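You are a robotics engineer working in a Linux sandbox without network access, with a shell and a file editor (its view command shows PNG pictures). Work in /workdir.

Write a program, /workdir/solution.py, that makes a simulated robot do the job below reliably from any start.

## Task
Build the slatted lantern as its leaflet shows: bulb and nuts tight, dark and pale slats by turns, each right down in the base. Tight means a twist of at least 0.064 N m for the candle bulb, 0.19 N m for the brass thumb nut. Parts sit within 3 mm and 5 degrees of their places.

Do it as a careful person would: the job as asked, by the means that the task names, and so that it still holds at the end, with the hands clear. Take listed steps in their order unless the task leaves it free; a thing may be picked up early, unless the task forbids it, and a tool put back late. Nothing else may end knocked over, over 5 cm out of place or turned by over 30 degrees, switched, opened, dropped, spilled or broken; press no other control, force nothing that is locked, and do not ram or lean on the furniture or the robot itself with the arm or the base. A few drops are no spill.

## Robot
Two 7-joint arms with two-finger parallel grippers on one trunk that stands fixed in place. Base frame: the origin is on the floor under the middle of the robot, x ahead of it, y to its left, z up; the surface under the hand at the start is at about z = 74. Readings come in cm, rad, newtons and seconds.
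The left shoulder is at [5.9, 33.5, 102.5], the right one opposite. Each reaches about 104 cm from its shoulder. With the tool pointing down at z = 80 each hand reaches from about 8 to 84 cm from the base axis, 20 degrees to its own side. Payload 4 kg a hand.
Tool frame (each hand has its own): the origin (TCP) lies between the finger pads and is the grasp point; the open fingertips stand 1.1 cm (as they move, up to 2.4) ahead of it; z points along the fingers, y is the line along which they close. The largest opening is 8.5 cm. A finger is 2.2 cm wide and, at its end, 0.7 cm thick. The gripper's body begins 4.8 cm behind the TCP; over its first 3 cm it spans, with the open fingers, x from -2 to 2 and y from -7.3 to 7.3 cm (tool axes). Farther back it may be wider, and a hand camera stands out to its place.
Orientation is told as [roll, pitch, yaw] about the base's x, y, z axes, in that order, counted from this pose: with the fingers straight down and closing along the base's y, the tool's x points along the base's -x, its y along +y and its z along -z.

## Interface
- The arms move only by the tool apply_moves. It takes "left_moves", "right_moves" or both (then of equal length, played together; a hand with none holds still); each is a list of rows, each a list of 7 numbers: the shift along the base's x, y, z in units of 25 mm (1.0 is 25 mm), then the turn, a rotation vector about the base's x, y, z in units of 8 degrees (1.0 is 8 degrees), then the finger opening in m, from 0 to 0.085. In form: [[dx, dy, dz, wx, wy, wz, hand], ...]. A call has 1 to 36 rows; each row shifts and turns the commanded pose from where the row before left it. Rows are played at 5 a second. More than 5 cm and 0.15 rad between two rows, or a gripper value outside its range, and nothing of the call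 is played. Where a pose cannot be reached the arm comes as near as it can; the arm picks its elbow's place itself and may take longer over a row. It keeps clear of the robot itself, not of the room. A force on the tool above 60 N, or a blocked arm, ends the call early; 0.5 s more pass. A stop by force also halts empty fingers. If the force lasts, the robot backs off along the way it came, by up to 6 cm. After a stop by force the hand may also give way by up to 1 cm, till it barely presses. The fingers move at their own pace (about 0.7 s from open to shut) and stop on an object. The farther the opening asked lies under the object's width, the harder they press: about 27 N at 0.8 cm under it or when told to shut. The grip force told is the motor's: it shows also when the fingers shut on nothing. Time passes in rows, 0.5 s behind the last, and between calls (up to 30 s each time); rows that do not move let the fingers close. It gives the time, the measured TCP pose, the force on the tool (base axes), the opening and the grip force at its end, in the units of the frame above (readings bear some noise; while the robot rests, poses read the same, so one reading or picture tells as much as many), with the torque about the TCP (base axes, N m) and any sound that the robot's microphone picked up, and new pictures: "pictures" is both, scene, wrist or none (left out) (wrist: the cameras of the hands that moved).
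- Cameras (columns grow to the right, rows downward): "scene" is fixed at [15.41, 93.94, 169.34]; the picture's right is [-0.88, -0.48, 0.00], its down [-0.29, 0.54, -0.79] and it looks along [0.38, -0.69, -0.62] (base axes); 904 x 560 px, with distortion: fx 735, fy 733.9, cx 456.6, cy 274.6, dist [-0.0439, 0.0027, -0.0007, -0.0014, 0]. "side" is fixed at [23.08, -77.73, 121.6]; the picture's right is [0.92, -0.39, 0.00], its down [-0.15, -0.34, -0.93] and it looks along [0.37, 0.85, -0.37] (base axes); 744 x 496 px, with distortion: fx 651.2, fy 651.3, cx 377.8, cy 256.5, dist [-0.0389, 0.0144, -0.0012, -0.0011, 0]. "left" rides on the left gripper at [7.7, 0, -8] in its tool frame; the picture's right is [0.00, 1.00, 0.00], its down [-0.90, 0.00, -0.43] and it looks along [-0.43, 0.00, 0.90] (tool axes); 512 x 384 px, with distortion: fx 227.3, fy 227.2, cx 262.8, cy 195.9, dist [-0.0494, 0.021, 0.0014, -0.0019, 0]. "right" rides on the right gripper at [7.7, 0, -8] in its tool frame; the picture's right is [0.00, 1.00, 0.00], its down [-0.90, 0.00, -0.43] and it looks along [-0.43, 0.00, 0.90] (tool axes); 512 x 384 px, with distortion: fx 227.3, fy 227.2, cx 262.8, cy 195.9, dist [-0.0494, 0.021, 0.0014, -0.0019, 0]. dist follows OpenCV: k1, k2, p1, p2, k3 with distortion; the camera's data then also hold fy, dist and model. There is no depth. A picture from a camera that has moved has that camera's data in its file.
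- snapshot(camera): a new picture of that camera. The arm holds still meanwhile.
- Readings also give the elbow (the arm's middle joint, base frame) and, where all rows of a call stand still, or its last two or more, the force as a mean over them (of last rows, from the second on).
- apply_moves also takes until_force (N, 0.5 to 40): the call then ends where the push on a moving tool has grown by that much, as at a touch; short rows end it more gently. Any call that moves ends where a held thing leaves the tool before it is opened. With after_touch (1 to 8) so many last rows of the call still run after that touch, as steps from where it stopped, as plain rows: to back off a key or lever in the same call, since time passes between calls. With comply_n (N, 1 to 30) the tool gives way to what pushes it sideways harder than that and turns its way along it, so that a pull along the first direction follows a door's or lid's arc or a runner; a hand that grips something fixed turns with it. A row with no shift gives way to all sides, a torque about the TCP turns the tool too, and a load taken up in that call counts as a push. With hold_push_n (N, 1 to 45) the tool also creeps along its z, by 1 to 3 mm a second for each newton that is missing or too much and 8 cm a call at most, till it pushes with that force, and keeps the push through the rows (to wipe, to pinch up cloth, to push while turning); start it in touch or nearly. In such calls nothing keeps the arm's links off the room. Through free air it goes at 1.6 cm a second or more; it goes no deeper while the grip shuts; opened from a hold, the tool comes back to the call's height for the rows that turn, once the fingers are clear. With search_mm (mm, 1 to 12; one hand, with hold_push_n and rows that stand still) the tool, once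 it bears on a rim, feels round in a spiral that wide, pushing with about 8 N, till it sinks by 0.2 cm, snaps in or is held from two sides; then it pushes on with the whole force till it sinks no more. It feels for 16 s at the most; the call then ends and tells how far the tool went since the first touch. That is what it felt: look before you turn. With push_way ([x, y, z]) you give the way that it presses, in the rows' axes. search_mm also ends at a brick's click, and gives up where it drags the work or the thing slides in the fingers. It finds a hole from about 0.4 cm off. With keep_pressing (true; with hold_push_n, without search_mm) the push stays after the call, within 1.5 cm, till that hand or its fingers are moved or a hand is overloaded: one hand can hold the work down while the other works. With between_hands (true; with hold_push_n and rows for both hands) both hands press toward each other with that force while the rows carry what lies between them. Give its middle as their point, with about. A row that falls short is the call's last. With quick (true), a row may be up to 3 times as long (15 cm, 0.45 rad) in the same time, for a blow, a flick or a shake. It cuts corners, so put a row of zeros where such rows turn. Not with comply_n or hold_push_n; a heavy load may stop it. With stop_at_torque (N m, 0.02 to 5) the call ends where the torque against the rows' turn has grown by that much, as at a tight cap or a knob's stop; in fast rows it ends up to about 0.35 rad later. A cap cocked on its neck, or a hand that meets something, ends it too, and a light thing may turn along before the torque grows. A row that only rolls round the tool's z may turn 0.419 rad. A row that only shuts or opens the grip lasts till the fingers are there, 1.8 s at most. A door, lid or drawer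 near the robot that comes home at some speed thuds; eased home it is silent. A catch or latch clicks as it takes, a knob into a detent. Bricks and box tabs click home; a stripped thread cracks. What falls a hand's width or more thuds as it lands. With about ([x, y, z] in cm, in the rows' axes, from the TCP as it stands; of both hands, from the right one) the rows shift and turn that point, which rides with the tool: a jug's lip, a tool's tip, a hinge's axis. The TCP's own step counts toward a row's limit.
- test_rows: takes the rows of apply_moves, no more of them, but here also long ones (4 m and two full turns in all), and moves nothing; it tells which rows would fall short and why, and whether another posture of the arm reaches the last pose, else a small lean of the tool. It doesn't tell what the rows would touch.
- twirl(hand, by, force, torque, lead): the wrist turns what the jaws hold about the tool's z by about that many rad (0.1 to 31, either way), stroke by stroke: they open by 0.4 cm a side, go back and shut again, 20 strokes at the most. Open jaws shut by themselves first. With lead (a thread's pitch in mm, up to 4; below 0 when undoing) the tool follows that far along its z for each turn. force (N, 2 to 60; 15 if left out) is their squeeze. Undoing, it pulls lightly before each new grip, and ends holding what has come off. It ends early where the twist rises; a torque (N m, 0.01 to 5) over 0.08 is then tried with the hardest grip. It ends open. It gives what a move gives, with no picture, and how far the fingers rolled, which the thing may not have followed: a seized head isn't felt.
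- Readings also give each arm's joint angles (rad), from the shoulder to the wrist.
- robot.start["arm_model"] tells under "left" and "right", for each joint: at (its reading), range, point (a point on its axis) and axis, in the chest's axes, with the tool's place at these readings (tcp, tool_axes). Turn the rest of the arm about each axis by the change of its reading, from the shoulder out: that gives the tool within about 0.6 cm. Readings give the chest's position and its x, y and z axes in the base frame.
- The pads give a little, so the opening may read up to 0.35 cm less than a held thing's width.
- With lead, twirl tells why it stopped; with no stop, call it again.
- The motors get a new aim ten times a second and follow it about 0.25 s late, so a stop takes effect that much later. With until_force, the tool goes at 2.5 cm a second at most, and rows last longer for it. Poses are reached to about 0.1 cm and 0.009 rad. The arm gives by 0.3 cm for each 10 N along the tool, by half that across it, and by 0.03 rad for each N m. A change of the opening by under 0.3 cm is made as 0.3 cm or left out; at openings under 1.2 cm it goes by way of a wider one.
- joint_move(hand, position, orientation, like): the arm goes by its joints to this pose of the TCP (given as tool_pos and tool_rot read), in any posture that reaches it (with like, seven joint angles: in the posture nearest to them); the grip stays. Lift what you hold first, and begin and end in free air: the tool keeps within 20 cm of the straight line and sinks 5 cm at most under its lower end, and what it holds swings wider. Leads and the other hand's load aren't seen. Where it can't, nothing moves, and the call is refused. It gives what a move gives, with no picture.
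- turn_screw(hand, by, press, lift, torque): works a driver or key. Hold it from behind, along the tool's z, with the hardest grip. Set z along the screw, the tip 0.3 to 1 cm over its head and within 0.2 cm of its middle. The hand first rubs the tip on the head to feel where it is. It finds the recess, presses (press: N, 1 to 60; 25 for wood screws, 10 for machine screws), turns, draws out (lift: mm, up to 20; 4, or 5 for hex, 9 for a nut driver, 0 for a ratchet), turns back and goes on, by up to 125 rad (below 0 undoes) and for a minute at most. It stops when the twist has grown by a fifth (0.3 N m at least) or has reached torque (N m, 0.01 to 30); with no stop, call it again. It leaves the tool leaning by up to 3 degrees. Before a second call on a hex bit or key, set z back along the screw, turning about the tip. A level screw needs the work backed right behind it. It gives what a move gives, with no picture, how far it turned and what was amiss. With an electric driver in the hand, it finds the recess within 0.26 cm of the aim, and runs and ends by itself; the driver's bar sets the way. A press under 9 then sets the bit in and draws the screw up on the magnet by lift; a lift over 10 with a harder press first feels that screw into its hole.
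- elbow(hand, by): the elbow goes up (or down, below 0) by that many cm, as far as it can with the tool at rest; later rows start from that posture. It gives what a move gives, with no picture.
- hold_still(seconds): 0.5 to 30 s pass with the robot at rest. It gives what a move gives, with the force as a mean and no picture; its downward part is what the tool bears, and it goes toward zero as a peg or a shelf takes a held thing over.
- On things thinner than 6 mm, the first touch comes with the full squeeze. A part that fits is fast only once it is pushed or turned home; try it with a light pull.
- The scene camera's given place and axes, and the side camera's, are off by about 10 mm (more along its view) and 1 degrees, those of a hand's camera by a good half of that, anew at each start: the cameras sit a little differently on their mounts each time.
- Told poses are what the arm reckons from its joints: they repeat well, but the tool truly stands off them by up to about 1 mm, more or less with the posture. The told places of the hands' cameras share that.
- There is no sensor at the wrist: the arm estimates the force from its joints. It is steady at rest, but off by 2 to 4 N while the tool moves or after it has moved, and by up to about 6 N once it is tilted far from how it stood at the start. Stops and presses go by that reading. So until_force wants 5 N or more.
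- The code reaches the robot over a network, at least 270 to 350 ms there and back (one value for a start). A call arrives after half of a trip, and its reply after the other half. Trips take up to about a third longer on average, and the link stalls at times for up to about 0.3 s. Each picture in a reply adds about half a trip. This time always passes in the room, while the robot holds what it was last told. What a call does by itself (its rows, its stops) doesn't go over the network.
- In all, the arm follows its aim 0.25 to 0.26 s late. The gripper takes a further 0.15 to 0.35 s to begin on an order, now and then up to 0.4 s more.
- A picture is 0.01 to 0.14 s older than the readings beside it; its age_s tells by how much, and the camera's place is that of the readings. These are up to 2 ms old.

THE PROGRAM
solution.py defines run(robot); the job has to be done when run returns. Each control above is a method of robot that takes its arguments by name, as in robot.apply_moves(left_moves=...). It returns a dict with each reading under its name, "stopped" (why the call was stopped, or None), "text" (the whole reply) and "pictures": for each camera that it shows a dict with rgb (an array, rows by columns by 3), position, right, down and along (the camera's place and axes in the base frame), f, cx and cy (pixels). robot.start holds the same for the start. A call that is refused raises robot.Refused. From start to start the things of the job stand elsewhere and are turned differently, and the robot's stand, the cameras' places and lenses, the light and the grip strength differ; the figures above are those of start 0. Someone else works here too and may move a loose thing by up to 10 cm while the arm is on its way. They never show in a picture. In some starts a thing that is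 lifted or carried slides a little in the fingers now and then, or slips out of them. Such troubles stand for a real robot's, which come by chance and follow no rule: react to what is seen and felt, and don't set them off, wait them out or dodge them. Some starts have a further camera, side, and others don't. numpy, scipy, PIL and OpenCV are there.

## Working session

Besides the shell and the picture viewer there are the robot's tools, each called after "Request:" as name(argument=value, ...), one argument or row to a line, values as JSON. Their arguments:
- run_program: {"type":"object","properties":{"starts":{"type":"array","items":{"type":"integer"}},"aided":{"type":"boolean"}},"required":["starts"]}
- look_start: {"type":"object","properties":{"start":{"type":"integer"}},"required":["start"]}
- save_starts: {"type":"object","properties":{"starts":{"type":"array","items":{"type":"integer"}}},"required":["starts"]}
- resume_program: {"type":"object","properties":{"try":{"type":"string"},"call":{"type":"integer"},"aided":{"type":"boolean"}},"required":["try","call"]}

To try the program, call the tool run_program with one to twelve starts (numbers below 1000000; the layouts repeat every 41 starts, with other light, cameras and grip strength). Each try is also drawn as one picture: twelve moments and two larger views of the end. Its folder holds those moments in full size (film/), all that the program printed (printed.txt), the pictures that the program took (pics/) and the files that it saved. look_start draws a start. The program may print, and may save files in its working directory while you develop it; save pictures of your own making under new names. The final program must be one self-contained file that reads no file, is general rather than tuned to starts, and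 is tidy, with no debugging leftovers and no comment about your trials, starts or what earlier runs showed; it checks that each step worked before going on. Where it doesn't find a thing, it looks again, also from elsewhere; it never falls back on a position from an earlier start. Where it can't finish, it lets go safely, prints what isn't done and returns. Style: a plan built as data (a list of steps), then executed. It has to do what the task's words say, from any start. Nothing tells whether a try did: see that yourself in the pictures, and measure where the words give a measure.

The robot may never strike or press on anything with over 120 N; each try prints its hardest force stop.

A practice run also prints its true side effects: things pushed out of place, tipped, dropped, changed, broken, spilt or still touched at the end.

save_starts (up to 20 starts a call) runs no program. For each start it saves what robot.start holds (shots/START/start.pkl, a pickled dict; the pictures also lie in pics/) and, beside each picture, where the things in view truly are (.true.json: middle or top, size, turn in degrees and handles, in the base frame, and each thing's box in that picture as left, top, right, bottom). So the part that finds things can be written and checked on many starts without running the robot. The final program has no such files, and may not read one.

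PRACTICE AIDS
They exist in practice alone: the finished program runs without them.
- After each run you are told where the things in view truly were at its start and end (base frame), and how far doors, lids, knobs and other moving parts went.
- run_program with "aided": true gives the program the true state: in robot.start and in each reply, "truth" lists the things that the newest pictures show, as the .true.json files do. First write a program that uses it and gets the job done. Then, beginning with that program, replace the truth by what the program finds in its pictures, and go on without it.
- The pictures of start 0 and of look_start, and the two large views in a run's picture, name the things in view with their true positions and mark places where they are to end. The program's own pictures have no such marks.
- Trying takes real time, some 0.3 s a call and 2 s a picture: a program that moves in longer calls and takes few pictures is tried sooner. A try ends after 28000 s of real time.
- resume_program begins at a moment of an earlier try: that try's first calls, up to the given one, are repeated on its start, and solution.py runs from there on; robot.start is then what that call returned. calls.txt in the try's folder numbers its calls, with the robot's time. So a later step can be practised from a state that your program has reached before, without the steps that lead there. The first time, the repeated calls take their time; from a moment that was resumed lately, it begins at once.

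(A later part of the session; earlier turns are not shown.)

```bash
cd /workdir/dev; cat src/e_view.py src/f_find.py
```

```text
# ----------------------------------------------------------------------------------------------
# Pictures, and fitting the known shapes to their edges
# ----------------------------------------------------------------------------------------------

POOR_MERIT, FAIR_MERIT, GOOD_MERIT = 0.25, 0.36, 0.55
FIXED = (1e-3,) * 3 + (1e-5,) * 3
TONE_MIX = np.array([[0.33, 0.34, 0.33], [0.9, -0.9, 0], [0.45, 0.45, -0.9]], np.float32)
SHADE_MIX = np.array([[0.33, 0.34, 0.33], [1, 0, -1], [-0.5, 1, -0.5]], np.float32)


def remembered(method):
    """Keeps a method's results for as long as its object lives."""
    def recall(self, *key):
        if (method, key) not in self.known:
            self.known[method, key] = method(self, *key)
        return self.known[method, key]
    return recall


class View:
    """A picture, the pose of its camera, and the solids that stood in front of it."""

    def __init__(self, picture, lens_error=np.eye(4), screens=()):
        self.rgb, self.screens = np.ascontiguousarray(picture["rgb"]), list(screens)
        self.focal = np.array([picture["f"], picture.get("fy", picture["f"])], float)
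        self.centre = np.array([picture["cx"], picture["cy"]], float)
        self.distortion = np.array(picture.get("dist", np.zeros(5)), float)
        axes = np.column_stack([picture["right"], picture["down"], picture["along"]])
        self.told = pose(picture["position"], Rotation.from_matrix(axes).as_matrix())
        self.place = self.told @ lens_error
        self.size = np.array(self.rgb.shape[1::-1])
        self.tones = cv2.GaussianBlur(self.rgb.astype(np.float32) @ TONE_MIX.T, (0, 0), 0.6)
        across, down = (cv2.Sobel(self.tones, -1, *order) / 8 for order in ((1, 0), (0, 1)))
        energy = (across ** 2 + down ** 2).sum(2)
        self.grain = 1.0 + math.sqrt(np.percentile(energy, 40))
        lean = np.dstack([(across ** 2 - down ** 2).sum(2), 2 * (across * down).sum(2)])
        self.edges = cv2.GaussianBlur(lean / (energy + (2.5 * self.grain) ** 2)[..., None], (0, 0), 0.7)
        self.white, self.known = np.full(3, 150.0), {}

    @property
    def eye(self):
        return self.place[:3, 3]

    def project(self, points):
        local = (points - self.eye) @ self.place[:3, :3]
        depth = np.maximum(local[..., 2], 1e-3)
        x, y = np.clip(local[..., 0] / depth, -2, 2), np.clip(local[..., 1] / depth, -2, 2)
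        k1, k2, p1, p2, k3 = self.distortion
        r2 = x * x + y * y
        scale = 1 + r2 * (k1 + r2 * (k2 + r2 * k3)) * (r2 < 3) + 2 * (p1 * y + p2 * x)
        return np.stack([x * scale + p2 * r2, y * scale + p1 * r2], -1) * self.focal + self.centre

    def rays(self, pixels):
        flat = cv2.undistortPoints(((pixels - self.centre) / self.focal).reshape(-1, 1, 2), np.eye(3), self.distortion)
        return unit(np.column_stack([flat[:, 0], np.ones(len(flat))]) @ self.place[:3, :3].T)

    def sees(self, points, solids=(), screened=True):
        pixels = self.project(points)
        seen = ((pixels > 4) & (pixels < self.size - 5)).all(1)
        if not seen.any():
            return seen
        ways = unit(points - self.eye)
        middle = unit(ways[seen].mean(0))
        spread = math.acos(min((ways[seen] @ middle).min(), 1))
        for solid in [*self.screens, *solids] if screened else solids:
            to_solid = solid.place[:3, 3] - self.eye
            far, size = length(to_solid), length(solid.half)
            if far < size or math.acos(np.clip(to_solid @ middle / far, -1, 1)) < spread + math.asin(size / far):
                seen &= ~solid.blocks(self.eye, points)
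        return seen

    @cached_property
    def clear(self):
        """1 where the picture is not taken up by the robot itself, else 0."""
        columns, rows = np.meshgrid(*(np.arange(2, n, 4.0) - 0.5 for n in self.size))
        points = self.eye + 100 * self.rays(np.dstack([columns, rows]))
        hidden = np.any([solid.blocks(self.eye, points, -0.15) for solid in self.screens] + [points[:, 0] * 0], 0)
        return cv2.resize(1 - hidden.reshape(rows.shape).astype(np.float32), tuple(self.size))

    @remembered
    def likeness(self, colour):
        """How well each pixel agrees with a colour, beside whether it counts."""
        shades = np.log((cv2.GaussianBlur(self.rgb.astype(np.float32), (0, 0), 0.8) + 8) / (self.white + 8)) @ SHADE_MIX.T
        low, high = np.transpose(colour)
        outside = np.maximum(np.maximum(low - shades, shades - high), 0) / (0.12, 0.035, 0.008)
        return np.dstack([np.exp(-(outside ** 2).sum(2)) * self.clear, self.clear]).astype(np.float32)


def sample(image, pixels):
    """An image's values at some pixels."""
    flat = pixels.reshape(-1, 2).astype(np.float32)
    table = np.resize(flat, (len(flat) // 1000 + 1, 1000, 2))
    values = cv2.remap(image, table, None, cv2.INTER_LINEAR, borderMode=cv2.BORDER_CONSTANT)
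    return values.reshape(-1, *image.shape[2:])[:len(flat)].reshape(*pixels.shape[:-1], *image.shape[2:])


class Trace:
    """The edges of a thing that a view ought to show, as points in the thing's frame."""

    def __init__(self, kind, place, view, solids, pixels_apart=3.0):
        self.view = view
        eye = carry(inverse(place), view.eye)
        spacing = pixels_apart * length(eye - kind.height / 2 * Z) / view.focal[0]
        pieces = []
        for piece in [*kind.solids, *kind.holes]:
            points, along, inward, contour = piece.outline(eye, spacing)
            hole = piece.half[2] == 0
            keep = contour if hole else np.ones(len(points), bool)
            for other in kind.solids:
                if other is not piece:
                    keep = keep & ~other.blocks(eye, points) & (hole | (other.distance(points) > 0.01))
            foreshortened = np.linalg.norm(np.cross(along, unit(points - eye)), axis=1)
            darker = contour & (kind.colour in (BLACK, DARK) or hole and kind is not COLLAR)
            pieces.append(np.column_stack([points, along, inward, np.where(contour, 1, 0.3) * foreshortened, darker])[keep])
        pieces = np.vstack(pieces)
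        self.whole = pieces[:, 9].sum()
        pieces = pieces[view.sees(carry(place, pieces[:, :3]), solids, kind is not FINGERS)]
        self.points, self.along, self.inward = pieces[:, :3], pieces[:, 3:6], pieces[:, 6:9]
        self.weight, self.darker = pieces[:, 9], pieces[:, 10] > 0

    def laid(self, place):
        """The edge points in the room and in the picture, and the edges' outward normals in the picture."""
        points = carry(place, self.points)
        pixels, ahead, inside = self.view.project(points + 0.01 * np.stack([0 * points, self.along, self.inward]) @ place[:3, :3].T)
        normals = unit(ahead - pixels)[:, ::-1] * (1, -1)
        return points, pixels, normals * np.where(((inside - pixels) * normals).sum(1) > 0, -1, 1)[:, None]

    def match(self, pixels, normals, reach):
        """How far the nearest fitting edge lies along each normal, and how sure that is."""
        steps = np.arange(-reach - 1, reach + 1.01, 0.5)
        beside = normals[:, None, None, ::-1] * (1, -1) * np.array([-1.2, 0, 1.2])[:, None]
        tones = sample(self.view.tones, pixels[:, None, None] + steps[:, None, None] * normals[:, None, None] + beside).mean(2)
        slope = tones[:, 2:] - tones[:, :-2]
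        strength = np.linalg.norm(slope, axis=2) * np.where(self.darker[:, None] & (slope[..., 0] < 0), 0.25, 1)
        before, here, after = strength[:, :-2], strength[:, 1:-1], strength[:, 2:]
        appeal = np.sqrt(here) * ((here >= before) & (here > after)) * np.exp(-0.7 * (steps[2:-2] / reach) ** 2)
        pick = np.arange(len(pixels)), appeal.argmax(1)
        before, here, after = before[pick], here[pick], after[pick]
        offset = steps[2:-2][pick[1]] + 0.25 * np.clip((after - before) / np.maximum(2 * here - before - after, 1e-6), -1, 1)
        return offset, (appeal[pick] > 0) * here ** 4 / (here ** 4 + (2 * self.view.grain) ** 4)


def traces(kind, place, views, solids, pixels_apart=3.0):
    middle = carry(place, [kind.height / 2 * Z])
    near = [view for view in views if (np.abs(view.project(middle) - view.size / 2) < view.size * 0.9).all()]
    return [t for t in (Trace(kind, place, view, solids, pixels_apart) for view in near) if len(t.points) >= 4]


def scan(kind, place, shifts, views, solids):
    """How well the pictures' edges agree with a thing at each of some shifts from a pose."""
    total, weight = np.zeros(len(shifts)), 6.0
    for trace in traces(kind, place, views, solids, 5.0):
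        some = slice(None, None, len(trace.points) // 50 + 1)
        points, _, normals = (values[some] for values in trace.laid(place))
        wanted = np.column_stack([normals[:, 0] ** 2 - normals[:, 1] ** 2, 2 * normals[:, 0] * normals[:, 1]])
        found = sample(trace.view.edges, trace.view.project(points + shifts[:, None]))
        total += np.maximum((found * wanted).sum(2), -0.2) @ trace.weight[some]
        weight += trace.weight[some].sum()
    return total / weight


@dataclass(eq=False)
class Body:
    """A thing to be fitted. The slack is how far it may shift and turn in the pivot's frame."""
    kind: Kind
    place: np.ndarray
    views: list
    solids: list                            # what may hide it
    slack: tuple = FIXED
    pivot: np.ndarray = None
    agreement: float = 0.0                  # the share of the expected edges that is there
    seen: float = 0.0                       # how many whole outlines the pictures ought to show

    def merit(self):
        share = colour_share(self.kind, self.place, self.views, self.solids)
        return self.agreement * min(1, self.seen + 0.4) * min(1, 0.2 + 2 * share)

    def is_there(self):
        return self.agreement > 0.55 or self.merit() > POOR_MERIT


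def fit(bodies, rigs=(), reaches=(3, 2, 1.5, 1.5)):
    """Moves things, and the cameras of each rig alike, till the things' edges lie on the pictures'.

    A rig is a pair of views and their slack. Each thing may look a little larger or smaller than its model."""
    found = [(n, trace) for n, body in enumerate(bodies) for trace in traces(body.kind, body.place, body.views, body.solids)]
    pivots = [pose(carry(b.place, b.kind.height / 2 * Z)) if b.pivot is None else b.pivot for b in bodies]
    slacks = [(*b.slack, 0.06 / np.ptp(b.kind.skin(), axis=0).max()) for b in bodies] + [(*slack, 1) for _, slack in rigs]
    prior = np.diag(1 / np.square(np.ravel(slacks)))
    change, moves = np.zeros(len(prior)), [np.eye(4)] * (len(bodies) + len(rigs))
    first = {thing: thing.place for thing in [*bodies, *(view for views, _ in rigs for view in views)]}

    def levers(frame, points, pull):
        pull = pull @ frame[:3, :3]
        return np.hstack([pull, np.cross(carry(inverse(frame), points), pull)])

    for reach in reaches if found else ():
        slopes, offsets, weights, owners = [], [], [], []
        for n, trace in found:
            points, pixels, normals = trace.laid(bodies[n].place)
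            offset, sure = trace.match(pixels, normals, reach)
            pull = ((trace.view.project(points + 0.01 * np.eye(3)[:, None]) - pixels) * normals).sum(2).T / 0.01
            slope = np.zeros((len(points), len(moves), 7))
            slope[:, n, :6] = levers(shifted(pivots[n], pivots[n][:3, :3] @ moves[n][:3, 3]), points, pull)
            slope[:, n, 6] = ((points - carry(bodies[n].place, bodies[n].kind.height / 2 * Z)) * pull).sum(1)
            for m, (views, _) in enumerate(rigs, len(bodies)):
                slope[:, m, :6] = -levers(trace.view.place, points, pull) * (trace.view in views)
            for column, values in zip((slopes, offsets, weights, owners),
                                      (slope.reshape(len(points), -1), offset, sure * trace.weight, np.full(len(points), n))):
                column.append(values)
        slopes, offsets, weights, owners = (np.concatenate(column) for column in (slopes, offsets, weights, owners))
        step = np.zeros(len(change))
        for scale in np.array([1, 0.6, 0.4, 0.35]) * reach:
            trust = weights / (1 + ((offsets - slopes @ step) / scale) ** 2) ** 2
            step = np.linalg.solve(slopes.T @ (slopes * trust[:, None]) + prior, slopes.T @ (trust * offsets) - prior @ change)
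        change = change + step
        change[6::7] = 0
        moves = [pose(c[:3], turn(c[3:6])) for c in change.reshape(-1, 7)]
        hits = weights * np.exp(-((offsets - slopes @ step) / 0.9) ** 2)
        for n, body in enumerate(bodies):
            body.place = pivots[n] @ moves[n] @ inverse(pivots[n]) @ first[body]
            body.agreement = hits[owners == n].sum() / (sum(t.weight.sum() for m, t in found if m == n) + 3)
            body.seen = sum(t.weight.sum() / t.whole for m, t in found if m == n)
        for (views, _), move in zip(rigs, moves[len(bodies):]):
            for view in views:
                view.place = first[view] @ move


def refit(body, shifts, swings=((0, 0, 0),)):
    """Fits a thing that has most likely stayed, but may have moved by one of some shifts and swings in its pivot's frame."""
    pivot, rough = pose(carry(body.place, body.kind.height / 2 * Z)) if body.pivot is None else body.pivot, []
    shifts = shifts @ pivot[:3, :3].T
    for swing in swings:
        place = turned(body.place, pivot[:3, :3] @ swing, pivot[:3, 3])
        scores = scan(body.kind, place, shifts, body.views, body.solids) - np.linalg.norm(shifts * (0.06, 0.06, 0.015), axis=1)
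        rough.append((scores.max(), shifted(place, shifts[scores.argmax()])))
    rival = replace(body, place=max(rough, key=lambda item: item[0])[1])
    for each in body, rival:
        fit([each], reaches=(5, 3, 2, 1.5))
    return rival if rival.merit() > 1.05 * body.merit() + 0.02 else body


def grid(x, y, z, step):
    """Shifts up to a bound along each axis."""
    return np.array(list(product(*(np.arange(-bound, bound + step / 2, step) for bound in (x, y, z)))))


def colour_share(kind, place, views, solids):
    """The share of a thing's visible body that has its colour."""
    points = carry(place, kind.core())
    votes = sum(view.sees(points + 0.6 * unit(view.eye - points), solids) @ sample(view.likeness(kind.colour), view.project(points))
                for view in views)
    return votes[0] / (votes[1] + 0.5)


def calibrate(views):
    """The error of a hand camera's mount that makes the features of its pictures meet in the room."""
    sift, features, pairs = cv2.SIFT_create(1500, contrastThreshold=0.02), [], []
    for view in views:
        grey = cv2.resize(cv2.cvtColor(view.rgb, cv2.COLOR_RGB2GRAY), None, fx=1.5, fy=1.5, interpolation=cv2.INTER_CUBIC)
        keys, looks = sift.detectAndCompute(grey, None)
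        pixels = (np.array([key.pt for key in keys]).reshape(-1, 2) + 0.25) / 1.5 - 0.5
        features.append((view.rays(pixels) @ view.place[:3, :3], looks))

    def misses(error, pairs):
        mount, result = pose(error[:3], turn(error[3:])), []
        for a, b, ways_a, ways_b in pairs:
            a, b = a.told @ mount, b.told @ mount
            plane = unit(np.cross(b[:3, 3] - a[:3, 3], ways_a @ a[:3, :3].T))
            result.append((plane * (ways_b @ b[:3, :3].T)).sum(1) * views[0].focal[0])
        return np.concatenate(result)

    for (a, (ways_a, looks_a)), (b, (ways_b, looks_b)) in combinations(zip(views, features), 2):
        matches = np.array([(m.queryIdx, m.trainIdx) for m, second in cv2.BFMatcher().knnMatch(looks_a, looks_b, k=2)
                            if m.distance < 0.75 * second.distance]).reshape(-1, 2)
        if len(matches) >= 8 and length(a.eye - b.eye) > 3:
            ways_a, ways_b = ways_a[matches[:, 0]], ways_b[matches[:, 1]]
            good = (np.linalg.norm(ways_a - ways_b, axis=1) > 0.02) & (np.abs(misses(np.zeros(6), [(a, b, ways_a, ways_b)])) < 12)
            pairs.append((a, b, ways_a[good], ways_b[good]))
    if sum(len(pair[2]) for pair in pairs) < 60:
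        raise Trouble("the pictures have too little in common to calibrate a hand camera")
    error, usual = np.zeros(6), np.array([0.6, 0.6, 0.6, 0.012, 0.012, 0.012])
    for scale in (2, 0.6, 0.3):
        error = least_squares(lambda e: np.append(misses(e, pairs), 0.15 * e / usual), error, loss="cauchy", f_scale=scale, x_scale=usual).x
    return pose(error[:3], turn(error[3:]))


# ----------------------------------------------------------------------------------------------
# Finding things: the pictures vote for a colour over the table, and the edges decide
# ----------------------------------------------------------------------------------------------

WORK_AREA = ((43.0, 90.0), (-60.0, 60.0))
SMALL_SLACK = (0.3, 0.3, 0.1, 0.02, 0.02, 0.03)


def mat_colour(views, floor):
    """The mat is the bluest thing on the table."""
    points = np.array(list(product(*(np.arange(*span) for span in WORK_AREA), [floor])))
    colours = np.vstack([sample(view.rgb, view.project(points))[view.sees(points)] for view in views]) + 1.0
    colours = colours[colours.sum(1) > np.percentile(colours.sum(1), 20)]
    warmth = colours[:, 0] / colours[:, 2]
    return np.median(colours[warmth < np.percentile(warmth, 30)], 0)


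class Votes:
    """The share of some views that show a colour, on level grids over an area."""

    def __init__(self, views, area=WORK_AREA, cell=0.4):
        self.views, self.cell, self.known = views, cell, {}
        self.grid = np.stack(np.meshgrid(*(np.arange(*span, cell) for span in area), indexing="ij"), -1)

    @remembered
    def layer(self, colour, level):
        points = np.dstack([self.grid, np.full(self.grid.shape[:2], level * self.cell)])
        votes = sum(sample(view.likeness(colour), view.project(points)) for view in self.views)
        return votes[..., 0] / (votes[..., 1] + 0.3)

    @remembered
    def contrast(self, colour, level, size):
        """A layer without the bands of the table's edges."""
        layer = self.layer(colour, level)
        return layer - 0.9 * np.maximum(*(ndimage.gaussian_filter1d(layer, size / self.cell, axis) for axis in (0, 1)))

    def score(self, kind, place):
        """The vote for a thing that is moved from a pose near the origin to each point of the grid."""
        core = carry(place, kind.core())
        size = 2 + 2 * round(np.linalg.norm(core[:, :2], axis=1).max())
        steps = np.unique(np.round(core / self.cell).astype(int), axis=0)
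        pad, (rows, columns) = np.abs(steps[:, :2]).max(), self.grid.shape[:2]
        layers = {k: np.pad(self.contrast(kind.colour, k, size), pad, "edge") for k in set(steps[:, 2])}
        return sum(layers[k][pad + i:pad + i + rows, pad + j:pad + j + columns] for i, j, k in steps) / len(steps)


def resting_poses(kind, floor, tilts):
    """The poses in which a thing may rest on the floor with its middle over the origin."""
    for lean in tilts:
        axes = turn(lean * DEG * X)
        middle = axes @ kind.core().mean(0)
        skin = kind.skin() @ axes.T - middle
        period = 2 * math.pi / (kind.spins if lean % 180 == 0 else 1)
        count = 1 if period < 0.5 else math.ceil(period * np.linalg.norm(skin[:, :2], axis=1).max() / (0.8 if lean % 90 == 0 else 1.2))
        for yaw in np.arange(count) * period / count:
            yield pose((0, 0, floor - skin[:, 2].min()), turn(yaw * Z)) @ pose(-middle, axes)


def collides(part, others):
    """Whether a thing would share much of its room with one of some others."""
    def inside(a, b):
        if a.kind in SLATS and b.kind is RACK or length(a.middle() - b.middle()) > 18:
            return 0.0
        points = carry(a.place, a.kind.core())
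        return (np.min([solid.distance(points) for solid in b.solids()], 0) < 0).mean()
    return any(max(inside(part, other), inside(other, part)) > 0.2 for other in others)


def is_borne(part, bench):
    """Whether a thing neither floats nor is sunk into the mat or the table."""
    if not bench.surroundings:
        return True
    skin = carry(part.place, part.kind.skin())
    return clearance(skin, 0, [bench.mat, bench.surroundings[0]]) > -0.3 and clearance(skin, 0, bench.solids(part)) < 0.35


def judge(kind, place, views, solids, slack=(0.5, 0.5, 0.5, 0.08, 0.08, 0.08), reaches=(3, 2, 1.5, 1.5)):
    """The part that grows out of fitting a kind of thing from a pose."""
    body = Body(kind, place, views, solids, slack)
    fit([body], reaches=reaches)
    return Part(kind, body.place, merit=body.merit())


def settle(kind, guesses, shifts, views, solids):
    """The fits that grow out of the most promising of some rough poses."""
    rough = []
    for place in guesses:
        scores = scan(kind, place, shifts, views, solids)
        rough.append((scores.max(), shifted(place, shifts[scores.argmax()])))
    rough.sort(key=lambda item: -item[0])
    return [judge(kind, place, views, solids) for score, place in rough[:5] if score > 0.7 * rough[0][0]]


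def search(kind, tilts, votes, bench, others):
    """The best fits at the spots that look like a kind of thing, the most likely spot first."""
    solids = bench.things()
    places = list(resting_poses(kind, bench.floor, tilts))
    scores = np.array([np.maximum(*(votes.score(kind, shifted(place, z * Z)) for z in (-MAT_THICKNESS, kind.raised / 2)))
                       for place in places])
    best = scores.max(0)

    def best_fit(guesses, spot, reach):
        on_mat = bench.mat is not None and bench.mat.distance(np.array([*spot[:2], bench.floor])) < 0.01
        heights = np.arange(-0.3 if on_mat else -MAT_THICKNESS - 0.2, kind.raised + 0.1, 0.3)
        shifts = np.array(list(product(*[np.arange(-reach, reach + 0.1, 0.25)] * 2, heights)))
        guesses = [place for place in guesses if not collides(Part(kind, place), others)]
        fits = [part for part in settle(kind, guesses, shifts, votes.views, solids) if is_borne(part, bench) and not collides(part, others)]
        return max(fits, key=lambda part: part.merit, default=None)

    peaks = np.argwhere((best == ndimage.maximum_filter(best, 7)) & (best > 0.05))
    for i, j in sorted(peaks, key=lambda peak: -best[tuple(peak)])[:40]:
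        near = np.s_[max(i - 2, 0):i + 3, max(j - 2, 0):j + 3]
        local = scores[(slice(None), *near)].reshape(len(places), -1)
        spots = votes.grid[near].reshape(-1, 2)[local.argmax(1)]
        order = [k for k in np.argsort(-local.max(1)) if local[k].max() > 0.6 * best[i, j]]
        most = 20 if kind is BULB else 8
        order = order[:most] + [k for k in order[most:] if abs(places[k][2, 2]) > 0.99][:2]
        part = best_fit([shifted(places[k], (*spots[k], 0)) for k in order], votes.grid[i, j], 1.0)
        if part and len(tilts) > 2 and 0.2 < part.merit < 0.65:
            spot = carry(part.place, kind.core().mean(0)) * (1, 1, 0)
            again = best_fit([shifted(place, spot) for place in places], spot, 0.5)
            part = again if again and again.merit > part.merit else part
        if part:
            yield part


def distinct(parts, count, least=FAIR_MERIT):
    kept = []
    for part in sorted(parts, key=lambda part: -part.merit):
        if part.merit > least and len(kept) < count and not collides(part, kept):
            kept.append(part)
    return kept


def find(kind, count, votes, bench, hints=(), tilts=None):
    """Up to so many things of a kind that the bench does not know yet; the hints are tried first."""
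    others = bench.parts + bench.fixtures
    parts = [judge(kind, place, votes.views, bench.things(), SMALL_SLACK)
             for place in hints if not collides(Part(kind, place), others)]
    if len(distinct(parts, count)) < count:
        tilts = tilts or kind.tilts
        for group in (tilts[:1], tilts[1:]) if len(tilts) == 2 else (tilts,):
            for part in islice(search(kind, group, votes, bench, others), 2 * count + 4):
                parts.append(part)
                if sum(kept.merit > GOOD_MERIT for kept in distinct(parts, count)) == count:
                    break
            if len(distinct(parts, count)) == count:
                break
    return distinct(parts, count)


def find_mat(views, floor):
    votes = Votes(views, cell=0.25)
    labels, _ = ndimage.label(ndimage.binary_opening(votes.layer(MAT, floor / votes.cell) > 0.45, iterations=3))
    sizes = np.bincount(labels.ravel())
    sizes[0] = 0
    middle, size, angle = cv2.minAreaRect(votes.grid[sizes[labels] > 0.15 * sizes.max()].astype(np.float32))
    if abs(wrap(angle, 180)) > 45:
        size = size[::-1]
    return Solid("box", pose((*middle, floor - MAT_THICKNESS / 2), turn(wrap(angle, 90) * DEG * Z)), np.array([*size, MAT_THICKNESS]) / 2)


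def upright(place, height):
    return pose((*place[:2, 3], height), turn(heading(place) * Z))


def map_bench(rigs):
    """Finds the base and the fixtures, and trims the mounts of the cameras that took each rig of views."""
    bench, views = Bench(), [view for rig in rigs for view in rig]
    votes = Votes(views)
    anchors = find(BASE, 1, votes, bench)
    if not anchors:
        raise Trouble("the base is not in sight")
    bench.fixtures = anchors[:]
    anchors += find(FRAME, 1, votes, bench, tilts=(0,)) + find(SLEEVE, 4, votes, bench, tilts=(0,))
    bodies = [Body(part.kind, part.place, views, [s for other in anchors if other is not part for s in other.solids()],
                   (0.5, 0.5, 0.5, 0.02, 0.02, 0.02)) for part in anchors]
    bodies += [Body(FINGERS, view.told @ inverse(CAMERA_MOUNT), [view], []) for view in views]
    for reaches in (8, 5, 3, 2), (3, 2, 1.5):
        fit(bodies, [(rig, (0.5, 0.5, 0.5, 0.01, 0.01, 0.01)) for rig in rigs], reaches)
    place = bodies[0].place
    bench.lantern = pose(place[:3, 3], turn(wrap(heading(place), math.pi / 2) * Z))
    bench.floor = place[2, 3] - BASE_HEIGHT
    bench.mat = find_mat(views, bench.floor)
    bench.fixtures = [Part(BASE, bench.lantern)]
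    (near, right, _), (far, left, _) = bench.mat.extent()
    bench.area = (near - 6, far + 0.5), (right - 4, left + 4)
    bench.surroundings = [box((near - 4.5, far + 30), (right - 3, left + 3), (0, bench.floor - MAT_THICKNESS)),
                          bar((far + 3.3, 0, bench.floor - 1.5), (far + 18.3, 0, bench.floor + 26), 1, 70)]
    votes = Votes(views, bench.area)
    bench.parts = [Part(body.kind, body.place) for body in bodies[1:len(anchors)]]
    bench.surroundings += [solid.at(part.place) for part in bench.parts for solid in part.kind.stand]
    for kind in SLATS:
        bench.parts += find(kind, 4, votes, bench, tilts=(0,))
    racks = [upright(slat.place @ inverse(slot), bench.floor) for slat in bench.loose(*SLATS) for slot in RACK_SLOTS]
    bench.fixtures += find(RACK, 2, votes, bench, racks)
    bench.fixtures += find(HOLDER, 1, votes, bench)
    for fixture in bench.fixtures:
        fixture.seat = fixture.place
    slats = [Part(DARK_SLAT, rack.place @ slot) for rack in bench.all(RACK) for slot in RACK_SLOTS]
    bench.parts = bench.loose(FRAME, SLEEVE) + slats
    for slat in slats:
        slat.kind = max(SLATS, key=lambda kind: colour_share(kind, slat.place, views, bench.things(slat)))
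    return bench


def take_stock(bench, views, hints=()):
    """Checks that the loose parts are where they were, and looks for those that are not."""
    seen = [judge(part.kind, part.place, views, bench.things(part), SMALL_SLACK) for part in bench.loose(*KIT)]
    bench.parts = bench.fitted(*KIT)
    seen += distinct([judge(hint.kind, hint.place, views, bench.things(), SMALL_SLACK) for hint in hints], 1, GOOD_MERIT - 0.1)
    for kind, count in KIT.items():
        least = POOR_MERIT if kind in SLATS else GOOD_MERIT - 0.1
        bench.parts += distinct([part for part in seen if part.kind is kind], count - len(bench.all(kind)), least)
    votes = Votes(views, bench.area)
    for kind, count in KIT.items():
        bench.parts += find(kind, count - len(bench.all(kind)), votes, bench)
    for part in bench.loose(COLLAR, NUT, SHADE):
        for level in bench.floor, bench.floor - MAT_THICKNESS:
            if tilt(part.place) < 8 * DEG and abs(part.place[2, 3] - level) < 0.35:
                part.place = pose((*part.middle()[:2], level))
```

```bash
cd /workdir/dev; cat src/g_cell.py src/i_run.py lines.py t37.py t36.py sk.py
```

```text
# ----------------------------------------------------------------------------------------------
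# The robot at its bench: getting about with two arms, and looking
# ----------------------------------------------------------------------------------------------

# The left hand's outlooks over the table: position, yaw, and lean ahead and outward in degrees.
OUTLOOKS = [((56, 44, 109), 0, (0, -20)), ((66, 30, 107), 75, (15, -12)), ((63, 38, 108), 150, (20, 0)),
            ((63, 15, 108), 180, (25, 0)), ((66, 6, 107), 100, (20, -25)), ((60, 2, 108), 30, (12, -10)),
            ((56, 24, 109), -25, (-8, 0))]
OUTLOOK_SHIFTS = [(0, 0, 0), (-5, 4, -1), (-3, -5, 1)]
VIEW_SLACK = (0.12, 0.12, 0.12, 0.004, 0.004, 0.004)
SEATED_SLACK = (0.08, 0.08, 0.03, 0.002, 0.002, 0.008)
HELD_SLACK = (0.1, 0.1, 0.12, 0.02, 0.05, 0.02)
SLIDES, SWINGS = grid(1.2, 0, 1.5, 0.1), grid(0, 20 * DEG, 0, 2.5 * DEG)


class Cell:
    """Both arms, and what they know about the bench."""

    def __init__(self, robot):
        self.robot, self.bench, self.surveys = robot, None, 0
        self.arms = Arm(robot, "left"), Arm(robot, "right")

    def other(self, arm):
        return self.arms[arm is self.arms[0]]

    def carrier(self):
        return next((arm for arm in self.arms if arm.held), None)

    # Getting about

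    def way(self, arm, goal):
        return route(arm, goal, self.bench, self.other(arm))

    def move(self, arm, goal):
        path = self.way(arm, goal)
        if path is None:
            raise Trouble(f"there is no free way for the {arm.side} hand")
        arm.go(path)

    def park(self, arm):
        goal = pose((45, arm.sign * 44, 103), facing(arm.sign * 30 * DEG, 0))
        if length(goal[:3, 3] - arm.tool[:3, 3]) > 1:
            self.move(arm, goal)

    def travel(self, arm, poses):
        """Takes a hand to the last of some poses; the other arm makes way for all of them."""
        other = self.other(arm)
        apart = arm.sign * (poses[-1] - other.tool)[1, 3] > -8 and room_between(arm, poses[::3] + poses[-1:], other, other.tool) > 2
        path = apart and self.way(arm, poses[-1])
        if path:
            arm.go(path)
        else:
            self.park(other)
            self.move(arm, poses[-1])

    def watch(self, worker, tools, held):
        """Sends the idle hand's camera to where it sees the work."""
        arm = self.other(worker)
        arm.grip = WIDEST
        lookout = best_lookout(arm, self.bench, worker, tools, held)
        if lookout is not None and lookout is not arm.tool:
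            arm.go(self.way(arm, lookout))

    def move_both(self, paths):
        rows = [arm.rows(path) for arm, path in zip(self.arms, paths)]
        count = max(map(len, rows))
        rows = [own + arm.rows([], count - len(own)) for arm, own in zip(self.arms, rows)]
        for first in range(0, count, 36):
            reply = self.robot.apply_moves(left_moves=rows[0][first:first + 36], right_moves=rows[1][first:first + 36])
            for arm in self.arms:
                arm.read(reply)
                arm.aim = arm.tool.copy()
            if reply["stopped"]:
                raise Trouble(f"the arms stopped: {reply['stopped']}")

    # Looking

    def look(self, arm):
        picture = self.robot.snapshot(camera=arm.side)["pictures"][arm.side]
        view = View(picture, arm.lens_error, arm.solids()[:FINGER_SOLIDS] + self.other(arm).solids())
        view.white = arm.white
        return view

    def survey(self, hints=()):
        """Sweeps both empty hands' cameras over the table and finds the loose parts; hints are parts that may be there."""
        shift, rigs = OUTLOOK_SHIFTS[self.surveys % len(OUTLOOK_SHIFTS)], ([], [])
        self.surveys += 1
        for arm in self.arms:
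            arm.unwind()
        for outlooks in zip(OUTLOOKS, OUTLOOKS[::-1]):
            goals = []
            for arm, (position, yaw, (ahead, outward)) in zip(self.arms, outlooks):
                axes = turn(DEG * np.cross((ahead, arm.sign * outward, 0), Z)) @ facing(arm.sign * yaw * DEG, 0)
                goals.append(arm.within_reach(pose(np.multiply(position, (1, arm.sign, 1)) + shift, axes)))
                arm.grip = WIDEST
            if self.bench and not rigs[0]:
                for arm, goal in zip(self.arms, goals):
                    self.travel(arm, [goal])
            else:
                self.move_both([arm.sweep(arm.tool, goal) or [] for arm, goal in zip(self.arms, goals)])
            for arm, rig in zip(self.arms, rigs):
                rig.append(self.look(arm))
        if self.bench is None:
            self.learn_cameras(rigs)
        take_stock(self.bench, rigs[0] + rigs[1], hints)

    def learn_cameras(self, rigs):
        for arm, rig in zip(self.arms, rigs):
            error = calibrate(rig)
            for view in rig:
                view.place = view.told @ error
            arm.white = mat_colour(rig, Bench.floor)
            for view in rig:
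                view.white = arm.white
        self.bench = map_bench(rigs)
        for arm, rig in zip(self.arms, rigs):
            arm.lens_error = inverse(rig[0].told) @ rig[0].place

    def sight(self, part, arms, slack, pivot, shifts, swings=((0, 0, 0),)):
        """Measures where a part is against the things that stand firm, and tells how well it was seen."""
        bench, views = self.bench, [self.look(arm) for arm in arms]
        body = refit(Body(part.kind, part.place, views, bench.things(part), slack, pivot), shifts, swings)
        marks = [mark for mark in bench.fixtures + bench.fitted(COLLAR, SLEEVE, FRAME) if mark is not part and len(views) > 1
                 and (mark.kind is not RACK or length(mark.middle() - part.middle()) < 20)]
        part.place = body.place
        bodies = [Body(mark.kind, mark.seat, views, bench.things(mark), FIXED if mark.kind is BASE else SEATED_SLACK) for mark in marks]
        if bodies:
            fit([body, *bodies], [([view], VIEW_SLACK) for view in views])
        for thing, fitted in zip([part, *marks], [body, *bodies]):
            thing.place = fitted.place
        return body

    def sight_held(self, arm, both=True):
        """Measures how a part sits in the hand, and tells how far its foot was from where it was thought."""
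        part = arm.held.part
        thought = part.place = arm.load()
        self.sight(part, self.arms if both else [arm], HELD_SLACK, arm.tool, SLIDES, SWINGS * (2.5 if arm.held.interim and not both else 1))
        arm.held.offset = inverse(arm.tool) @ part.place
        return length(part.place[:3, 3] - thought[:3, 3])


# ----------------------------------------------------------------------------------------------
# The plan, in the leaflet's order, and its execution
# ----------------------------------------------------------------------------------------------

ATTEMPTS = 8


@dataclass
class Step:
    title: str
    action: callable
    seat: Seat = None


def find_parts(cell, _):
    if cell.bench is None:
        cell.survey()
    missing = [kind.name for kind, count in KIT.items() if len(cell.bench.all(kind)) < count]
    if missing and cell.surveys < 2:
        raise Trouble(f"not found: {', '.join(missing)}")


def clear_hands(cell, _):
    for arm in cell.arms:
        cell.park(arm)


def make_plan():
    corners = {"far left": (1, 1), "far right": (1, -1), "near left": (-1, 1), "near right": (-1, -1)}
    sides = {"far": QUARTERS[0], "left": QUARTERS[1], "right": QUARTERS[3], "near": QUARTERS[2]}
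    socket = Seat(BULB, pose(2.0 * Z), 1.6)
    nuts = {name: Seat(NUT, pose((*PITCH * np.array(way), FRAME_TOP + NUT_TRAVEL)), 0.85) for name, way in corners.items()}
    plan = [Step("find the parts", find_parts),
            Step("collar over the socket", mount, Seat(COLLAR, pose(), 3.6)),
            Step("bulb into the socket", mount, socket),
            Step("screw the bulb tight", screw_bulb, socket),
            Step("shade into the collar", mount, Seat(SHADE, pose(0.25 * Z), 10.2, COLLAR))]
    plan += [Step(f"sleeve onto the {name} rod", mount, Seat(SLEEVE, pose((*PITCH * np.array(way), 0)), ROD_TIP + 0.5))
             for name, way in corners.items()]
    plan += [Step("frame onto the rods", mount, Seat(FRAME, pose(FRAME_FOOT * Z), 2.4))]
    for name, seat in nuts.items():
        plan += [Step(f"nut onto the {name} rod", mount, seat), Step(f"screw the {name} nut tight", screw_nut, seat)]
    plan += [Step(f"{kind.name} into the {name} side", mount, Seat(kind, pose(axes=axes) @ pose((PITCH, y, -1.5), QUARTERS[1]), 16.1, FRAME))
             for kind, y in ((DARK_SLAT, -1.9), (PALE_SLAT, 1.9)) for name, axes in sides.items()]
    return plan + [Step("hands clear", clear_hands)]


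def recover(cell, seat):
    """Gets the hands into free air after a step went wrong, and takes stock anew."""
    for arm in cell.arms if cell.bench else ():
        if arm.held and arm.grips_something(arm.held.width):
            arm.go(column(arm, arm.tool, 2.0, rise_needed(arm.tool, cell.bench.ceiling(), arm.held))[1:])
        else:
            withdraw(cell, arm)
    if cell.carrier():
        cell.park(cell.other(cell.carrier()))
    else:
        cell.survey([Part(seat.kind, seat.goal(cell.bench))] if seat else ())


def carry_out(cell, step):
    """Tries a step a few times; tells whether it worked."""
    for attempt in range(ATTEMPTS):
        try:
            if attempt:
                recover(cell, step.seat)
            step.action(cell, step.seat)
            return True
        except (Trouble, cell.robot.Refused) as trouble:
            print(f"{step.title}: {trouble}")
    return False


def run(robot):
    cell, plan = Cell(robot), make_plan()
    for number, step in enumerate(plan):
        if not carry_out(cell, step):
            if cell.bench:
                carry_out(cell, Step("let go", put_away))
                carry_out(cell, plan[-1])
            print("Not done:", "; ".join(left.title for left in plan[number:]))
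            return
    print("The lantern is built.")
@lru_cache(None)
def _lsd(): return cv2.createLineSegmentDetector(cv2.LSD_REFINE_STD, 0.8, 0.7, 1.0)

class Strokes:
    """The straight edges in a view that belong to nothing that is known."""

    def __init__(self, view, bench):
        self.view, known = view, np.zeros(view.clear.shape, np.uint8)
        pixels = [view.project(points[view.sees(points, bench.things())]) for points in bench.mat.outline(view.eye, 0.2)[:1]]
        pixels += [trace.laid(part.place)[1] for part in bench.fixtures + bench.parts
                   for trace in traces(part.kind, part.place, [view], bench.things(part), 1.5)]
        known[tuple(np.round(np.vstack(pixels)).astype(int).T[::-1])] = 1
        self.open = (1 - cv2.dilate(known, cv2.getStructuringElement(cv2.MORPH_ELLIPSE, (5, 5)))) * view.clear
        self.edges = np.dstack([view.edges * self.open[..., None], self.open])
        layers = view.tones[..., 0], 2 * view.tones[..., 2] + 100
        found = [_lsd().detect(np.clip(layer, 0, 255).astype(np.uint8))[0] for layer in layers]
        ends = np.vstack([ends for ends in found if ends is not None]).reshape(-1, 2, 2)
        along = ends[:, :1] + np.linspace(0, 1, 9)[:, None] * (ends[:, 1:] - ends[:, :1])
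        self.ends = ends[(np.linalg.norm(ends[:, 1] - ends[:, 0], axis=1) > 14) & (sample(self.open, along).mean(1) > 0.55)]
        self.rays = view.rays(self.ends.astype(float)).reshape(-1, 2, 3)

    def support(self, ends, radius):
        """The edge strength along the flanks of some rods, beside how much of them counts."""
        view = self.view
        points = ends[:, :1] + np.linspace(0.05, 0.95, 6)[:, None] * (ends[:, 1:] - ends[:, :1])
        aside = unit(np.cross(ends[:, 1] - ends[:, 0], ends[:, 0] - view.eye))[:, None]
        total = 0
        for side in {-radius, radius}:
            pixels = view.project(points + side * aside)
            x, y = unit(pixels[:, -1] - pixels[:, 0]).T
            found = sample(self.edges, pixels).mean(1)
            total = total + np.column_stack([found[:, 0] * (y * y - x * x) - 2 * found[:, 1] * x * y, found[:, 2]])
        return total


def support(strokes, ends, radius):
    total = sum(each.support(ends, radius) for each in strokes)
    return total[:, 0] / (total[:, 1] + 3)


def straight_runs(strokes, bench, radius, longest):
    """The axes of rods with a radius (none for an edge) whose flanks two views show, the best supported first."""
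    runs = []
    low, high = np.transpose([*bench.area, (bench.floor - MAT_THICKNESS, bench.floor + 22)])
    for (a, b), sides in product(combinations(strokes, 2), set(product((-radius, radius), repeat=2))):
        normals = [unit(np.cross(each.rays[:, 0], each.rays[:, 1])) for each in (a, b)]
        levels = [normal @ each.view.eye + side for normal, each, side in zip(normals, (a, b), sides)]
        i, j = np.nonzero(np.abs(normals[0] @ normals[1].T) < math.cos(15 * DEG))
        way = np.cross(normals[0][i], normals[1][j])
        foot = np.cross(levels[0][i, None] * normals[1][j] - levels[1][j, None] * normals[0][i], way) / (way * way).sum(1)[:, None]
        way, spans = unit(way), []
        for each, rays in (a, a.rays[i]), (b, b.rays[j]):
            slant, to_eye = (rays * way[:, None]).sum(2), each.view.eye - foot
            spans.append(np.sort(((to_eye * way).sum(1)[:, None] - slant * (rays * to_eye[:, None]).sum(2)) / (1.0001 - slant ** 2), 1))
        span = np.column_stack([np.minimum(*spans)[:, 0], np.maximum(*spans)[:, 1]])
        ends = foot[:, None] + span[..., None] * way[:, None]
        shared, whole = np.minimum(*spans)[:, 1] - np.maximum(*spans)[:, 0], span[:, 1] - span[:, 0]
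        runs.append(ends[(shared > 2) & (whole > 4) & (whole < longest + 1) & ((ends > low) & (ends < high)).all((1, 2))])
    runs = np.concatenate(runs)
    worth = support(strokes, runs, radius) * np.linalg.norm(runs[:, 1] - runs[:, 0], axis=1) ** 0.3
    runs = runs[np.argsort(-worth)]
    print('runs',len(runs))
    while len(runs):
        best = runs[0]
        yield best
        way = unit(best[1] - best[0])
        aside = np.linalg.norm(np.cross(runs - best[0], way), axis=2).max(1)
        runs = runs[(aside > 0.7) | (np.abs((runs.mean(1) - best.mean(0)) @ way) > 0.6 * longest)]
exec(open('t36.py').read().split("if __name__")[0]); exec(open('lines.py').read())
run,n=sys.argv[1],int(sys.argv[2])
c,V,h=stock(run,n); b=c.bench; T,D=truths(run,n)
t=time.time(); S=[Strokes(v,b) for v in V]; print(time.time()-t,[len(s.ends) for s in S])
t=time.time(); R=list(islice(straight_runs(S,b,float(sys.argv[3]),17.7),12)); print(time.time()-t)
for r in R: print(r.mean(0),'len %.1f'%length(r[1]-r[0]),unit(r[1]-r[0]),'%.2f'%support(S,r[None],float(sys.argv[3]))[0])
ims=[]
for s in S[7:13]:
    im=Image.fromarray(s.view.rgb); d=ImageDraw.Draw(im)
    for e in s.ends: d.line([*e[0],*e[1]],fill=(0,255,0))
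    for r in R[:4]: d.line(list(s.view.project(r).ravel()),fill=(255,0,0))
    ims.append(im)
sheet(ims,'a.png',3)
exec(open('sk.py').read())
def truths(run,n):
    d=load_raw(f'/workdir/runs/{run}/stock_{n:04d}.pkl'); out={}
    for tr in d['truths']:
        for t in (tr if isinstance(tr,list) else [x for v in (tr or {}).values() for x in (v if isinstance(v,list) else [v])]):
            if isinstance(t,dict) and 'centre' in t: out[(t['name'],tuple(np.round(np.array(t['centre'])/.7)))]=t
    return list(out.values()),d['dropped']
if __name__=='__main__':
  for run in sys.argv[1:]:
    old=[]; nd=0
    for n in stocks(run):
        T,D=truths(run,n); new=[t for t in T if not any(o['name']==t['name'] and length(np.subtract(o['centre'],t['centre']))<0.8 for o in old)]
        if old: print(run,n,*[(k,p[:3,3].round(1).tolist(),round(tilt(p)/DEG)) for k,p in D[nd:]],'->',*[(t['name'],t['centre'],t.get('yaw'),t.get('tilt')) for t in new if t['name'] in [k for k,p in D] or 'bulb' in t['name']])
        old=T; nd=len(D)
# replay of take_stock
exec(open('/workdir/dev/rs.py').read().split("if __name__")[0])
def load_raw(f,r=None):
    class U(pickle.Unpickler):
        def persistent_load(s,p): return KINDS_[p[1]] if p[0]=='kind' else r
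    raw=U(open(f,'rb')).load(); seen={}
    def mk(o):
        if isinstance(o,dict) and '__cls' in o:
            if id(o) not in seen:
                c=globals()[o['__cls']]; x=seen[id(o)]=c.__new__(c); x.__dict__.update({k:mk(v) for k,v in o.items() if k!='__cls'})
            return seen[id(o)]
        return type(o)(mk(v) for v in o) if type(o) in (list,tuple) else o
    return {k:mk(v) for k,v in raw.items()}
def stock(run,n):
    d=load_raw(f'/workdir/runs/{run}/stock_{n:04d}.pkl'); N=len(d['places']); r=Replay(run,0); fs=r.files[d['pic']-N:d['pic']]
    fs=[f for f in fs if 'left' in f]+[f for f in fs if 'right' in f]; V=[]
    for f,p,s in zip(fs,d['places'],d['screens']):
        v=loadview(f); v.place=p; v.screens=s; v.white=d['cell'].arms['right' in f].white; V.append(v)
    return d['cell'],V,d['hints']
def stocks(run): return sorted(int(f[-8:-4]) for f in glob.glob(f'/workdir/runs/{run}/stock_*.pkl'))
def crops(V,point,half=7,size=200,items=(),solids=()):
    ims=[]
    for v in V:
        c=v.project(np.array([point]))[0]
        if not ((c>0)&(c<v.size)).all(): continue
        w=half*v.focal[0]/length(v.eye-point); lo=np.round(c-w).astype(int); W=int(2*w); z=size/W
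        im=Image.fromarray(v.rgb).crop((*lo,*(lo+W))).resize((size,size),Image.BICUBIC); dr=ImageDraw.Draw(im)
        for kind,place in items:
            t=Trace(kind,place,v,solids)
            if len(t.points):
                for p in (t.laid(place)[1]+.5-lo)*z: dr.rectangle([p[0]-.4,p[1]-.4,p[0]+.4,p[1]+.4],fill=(255,0,0))
        ims.append(im)
    return ims
```

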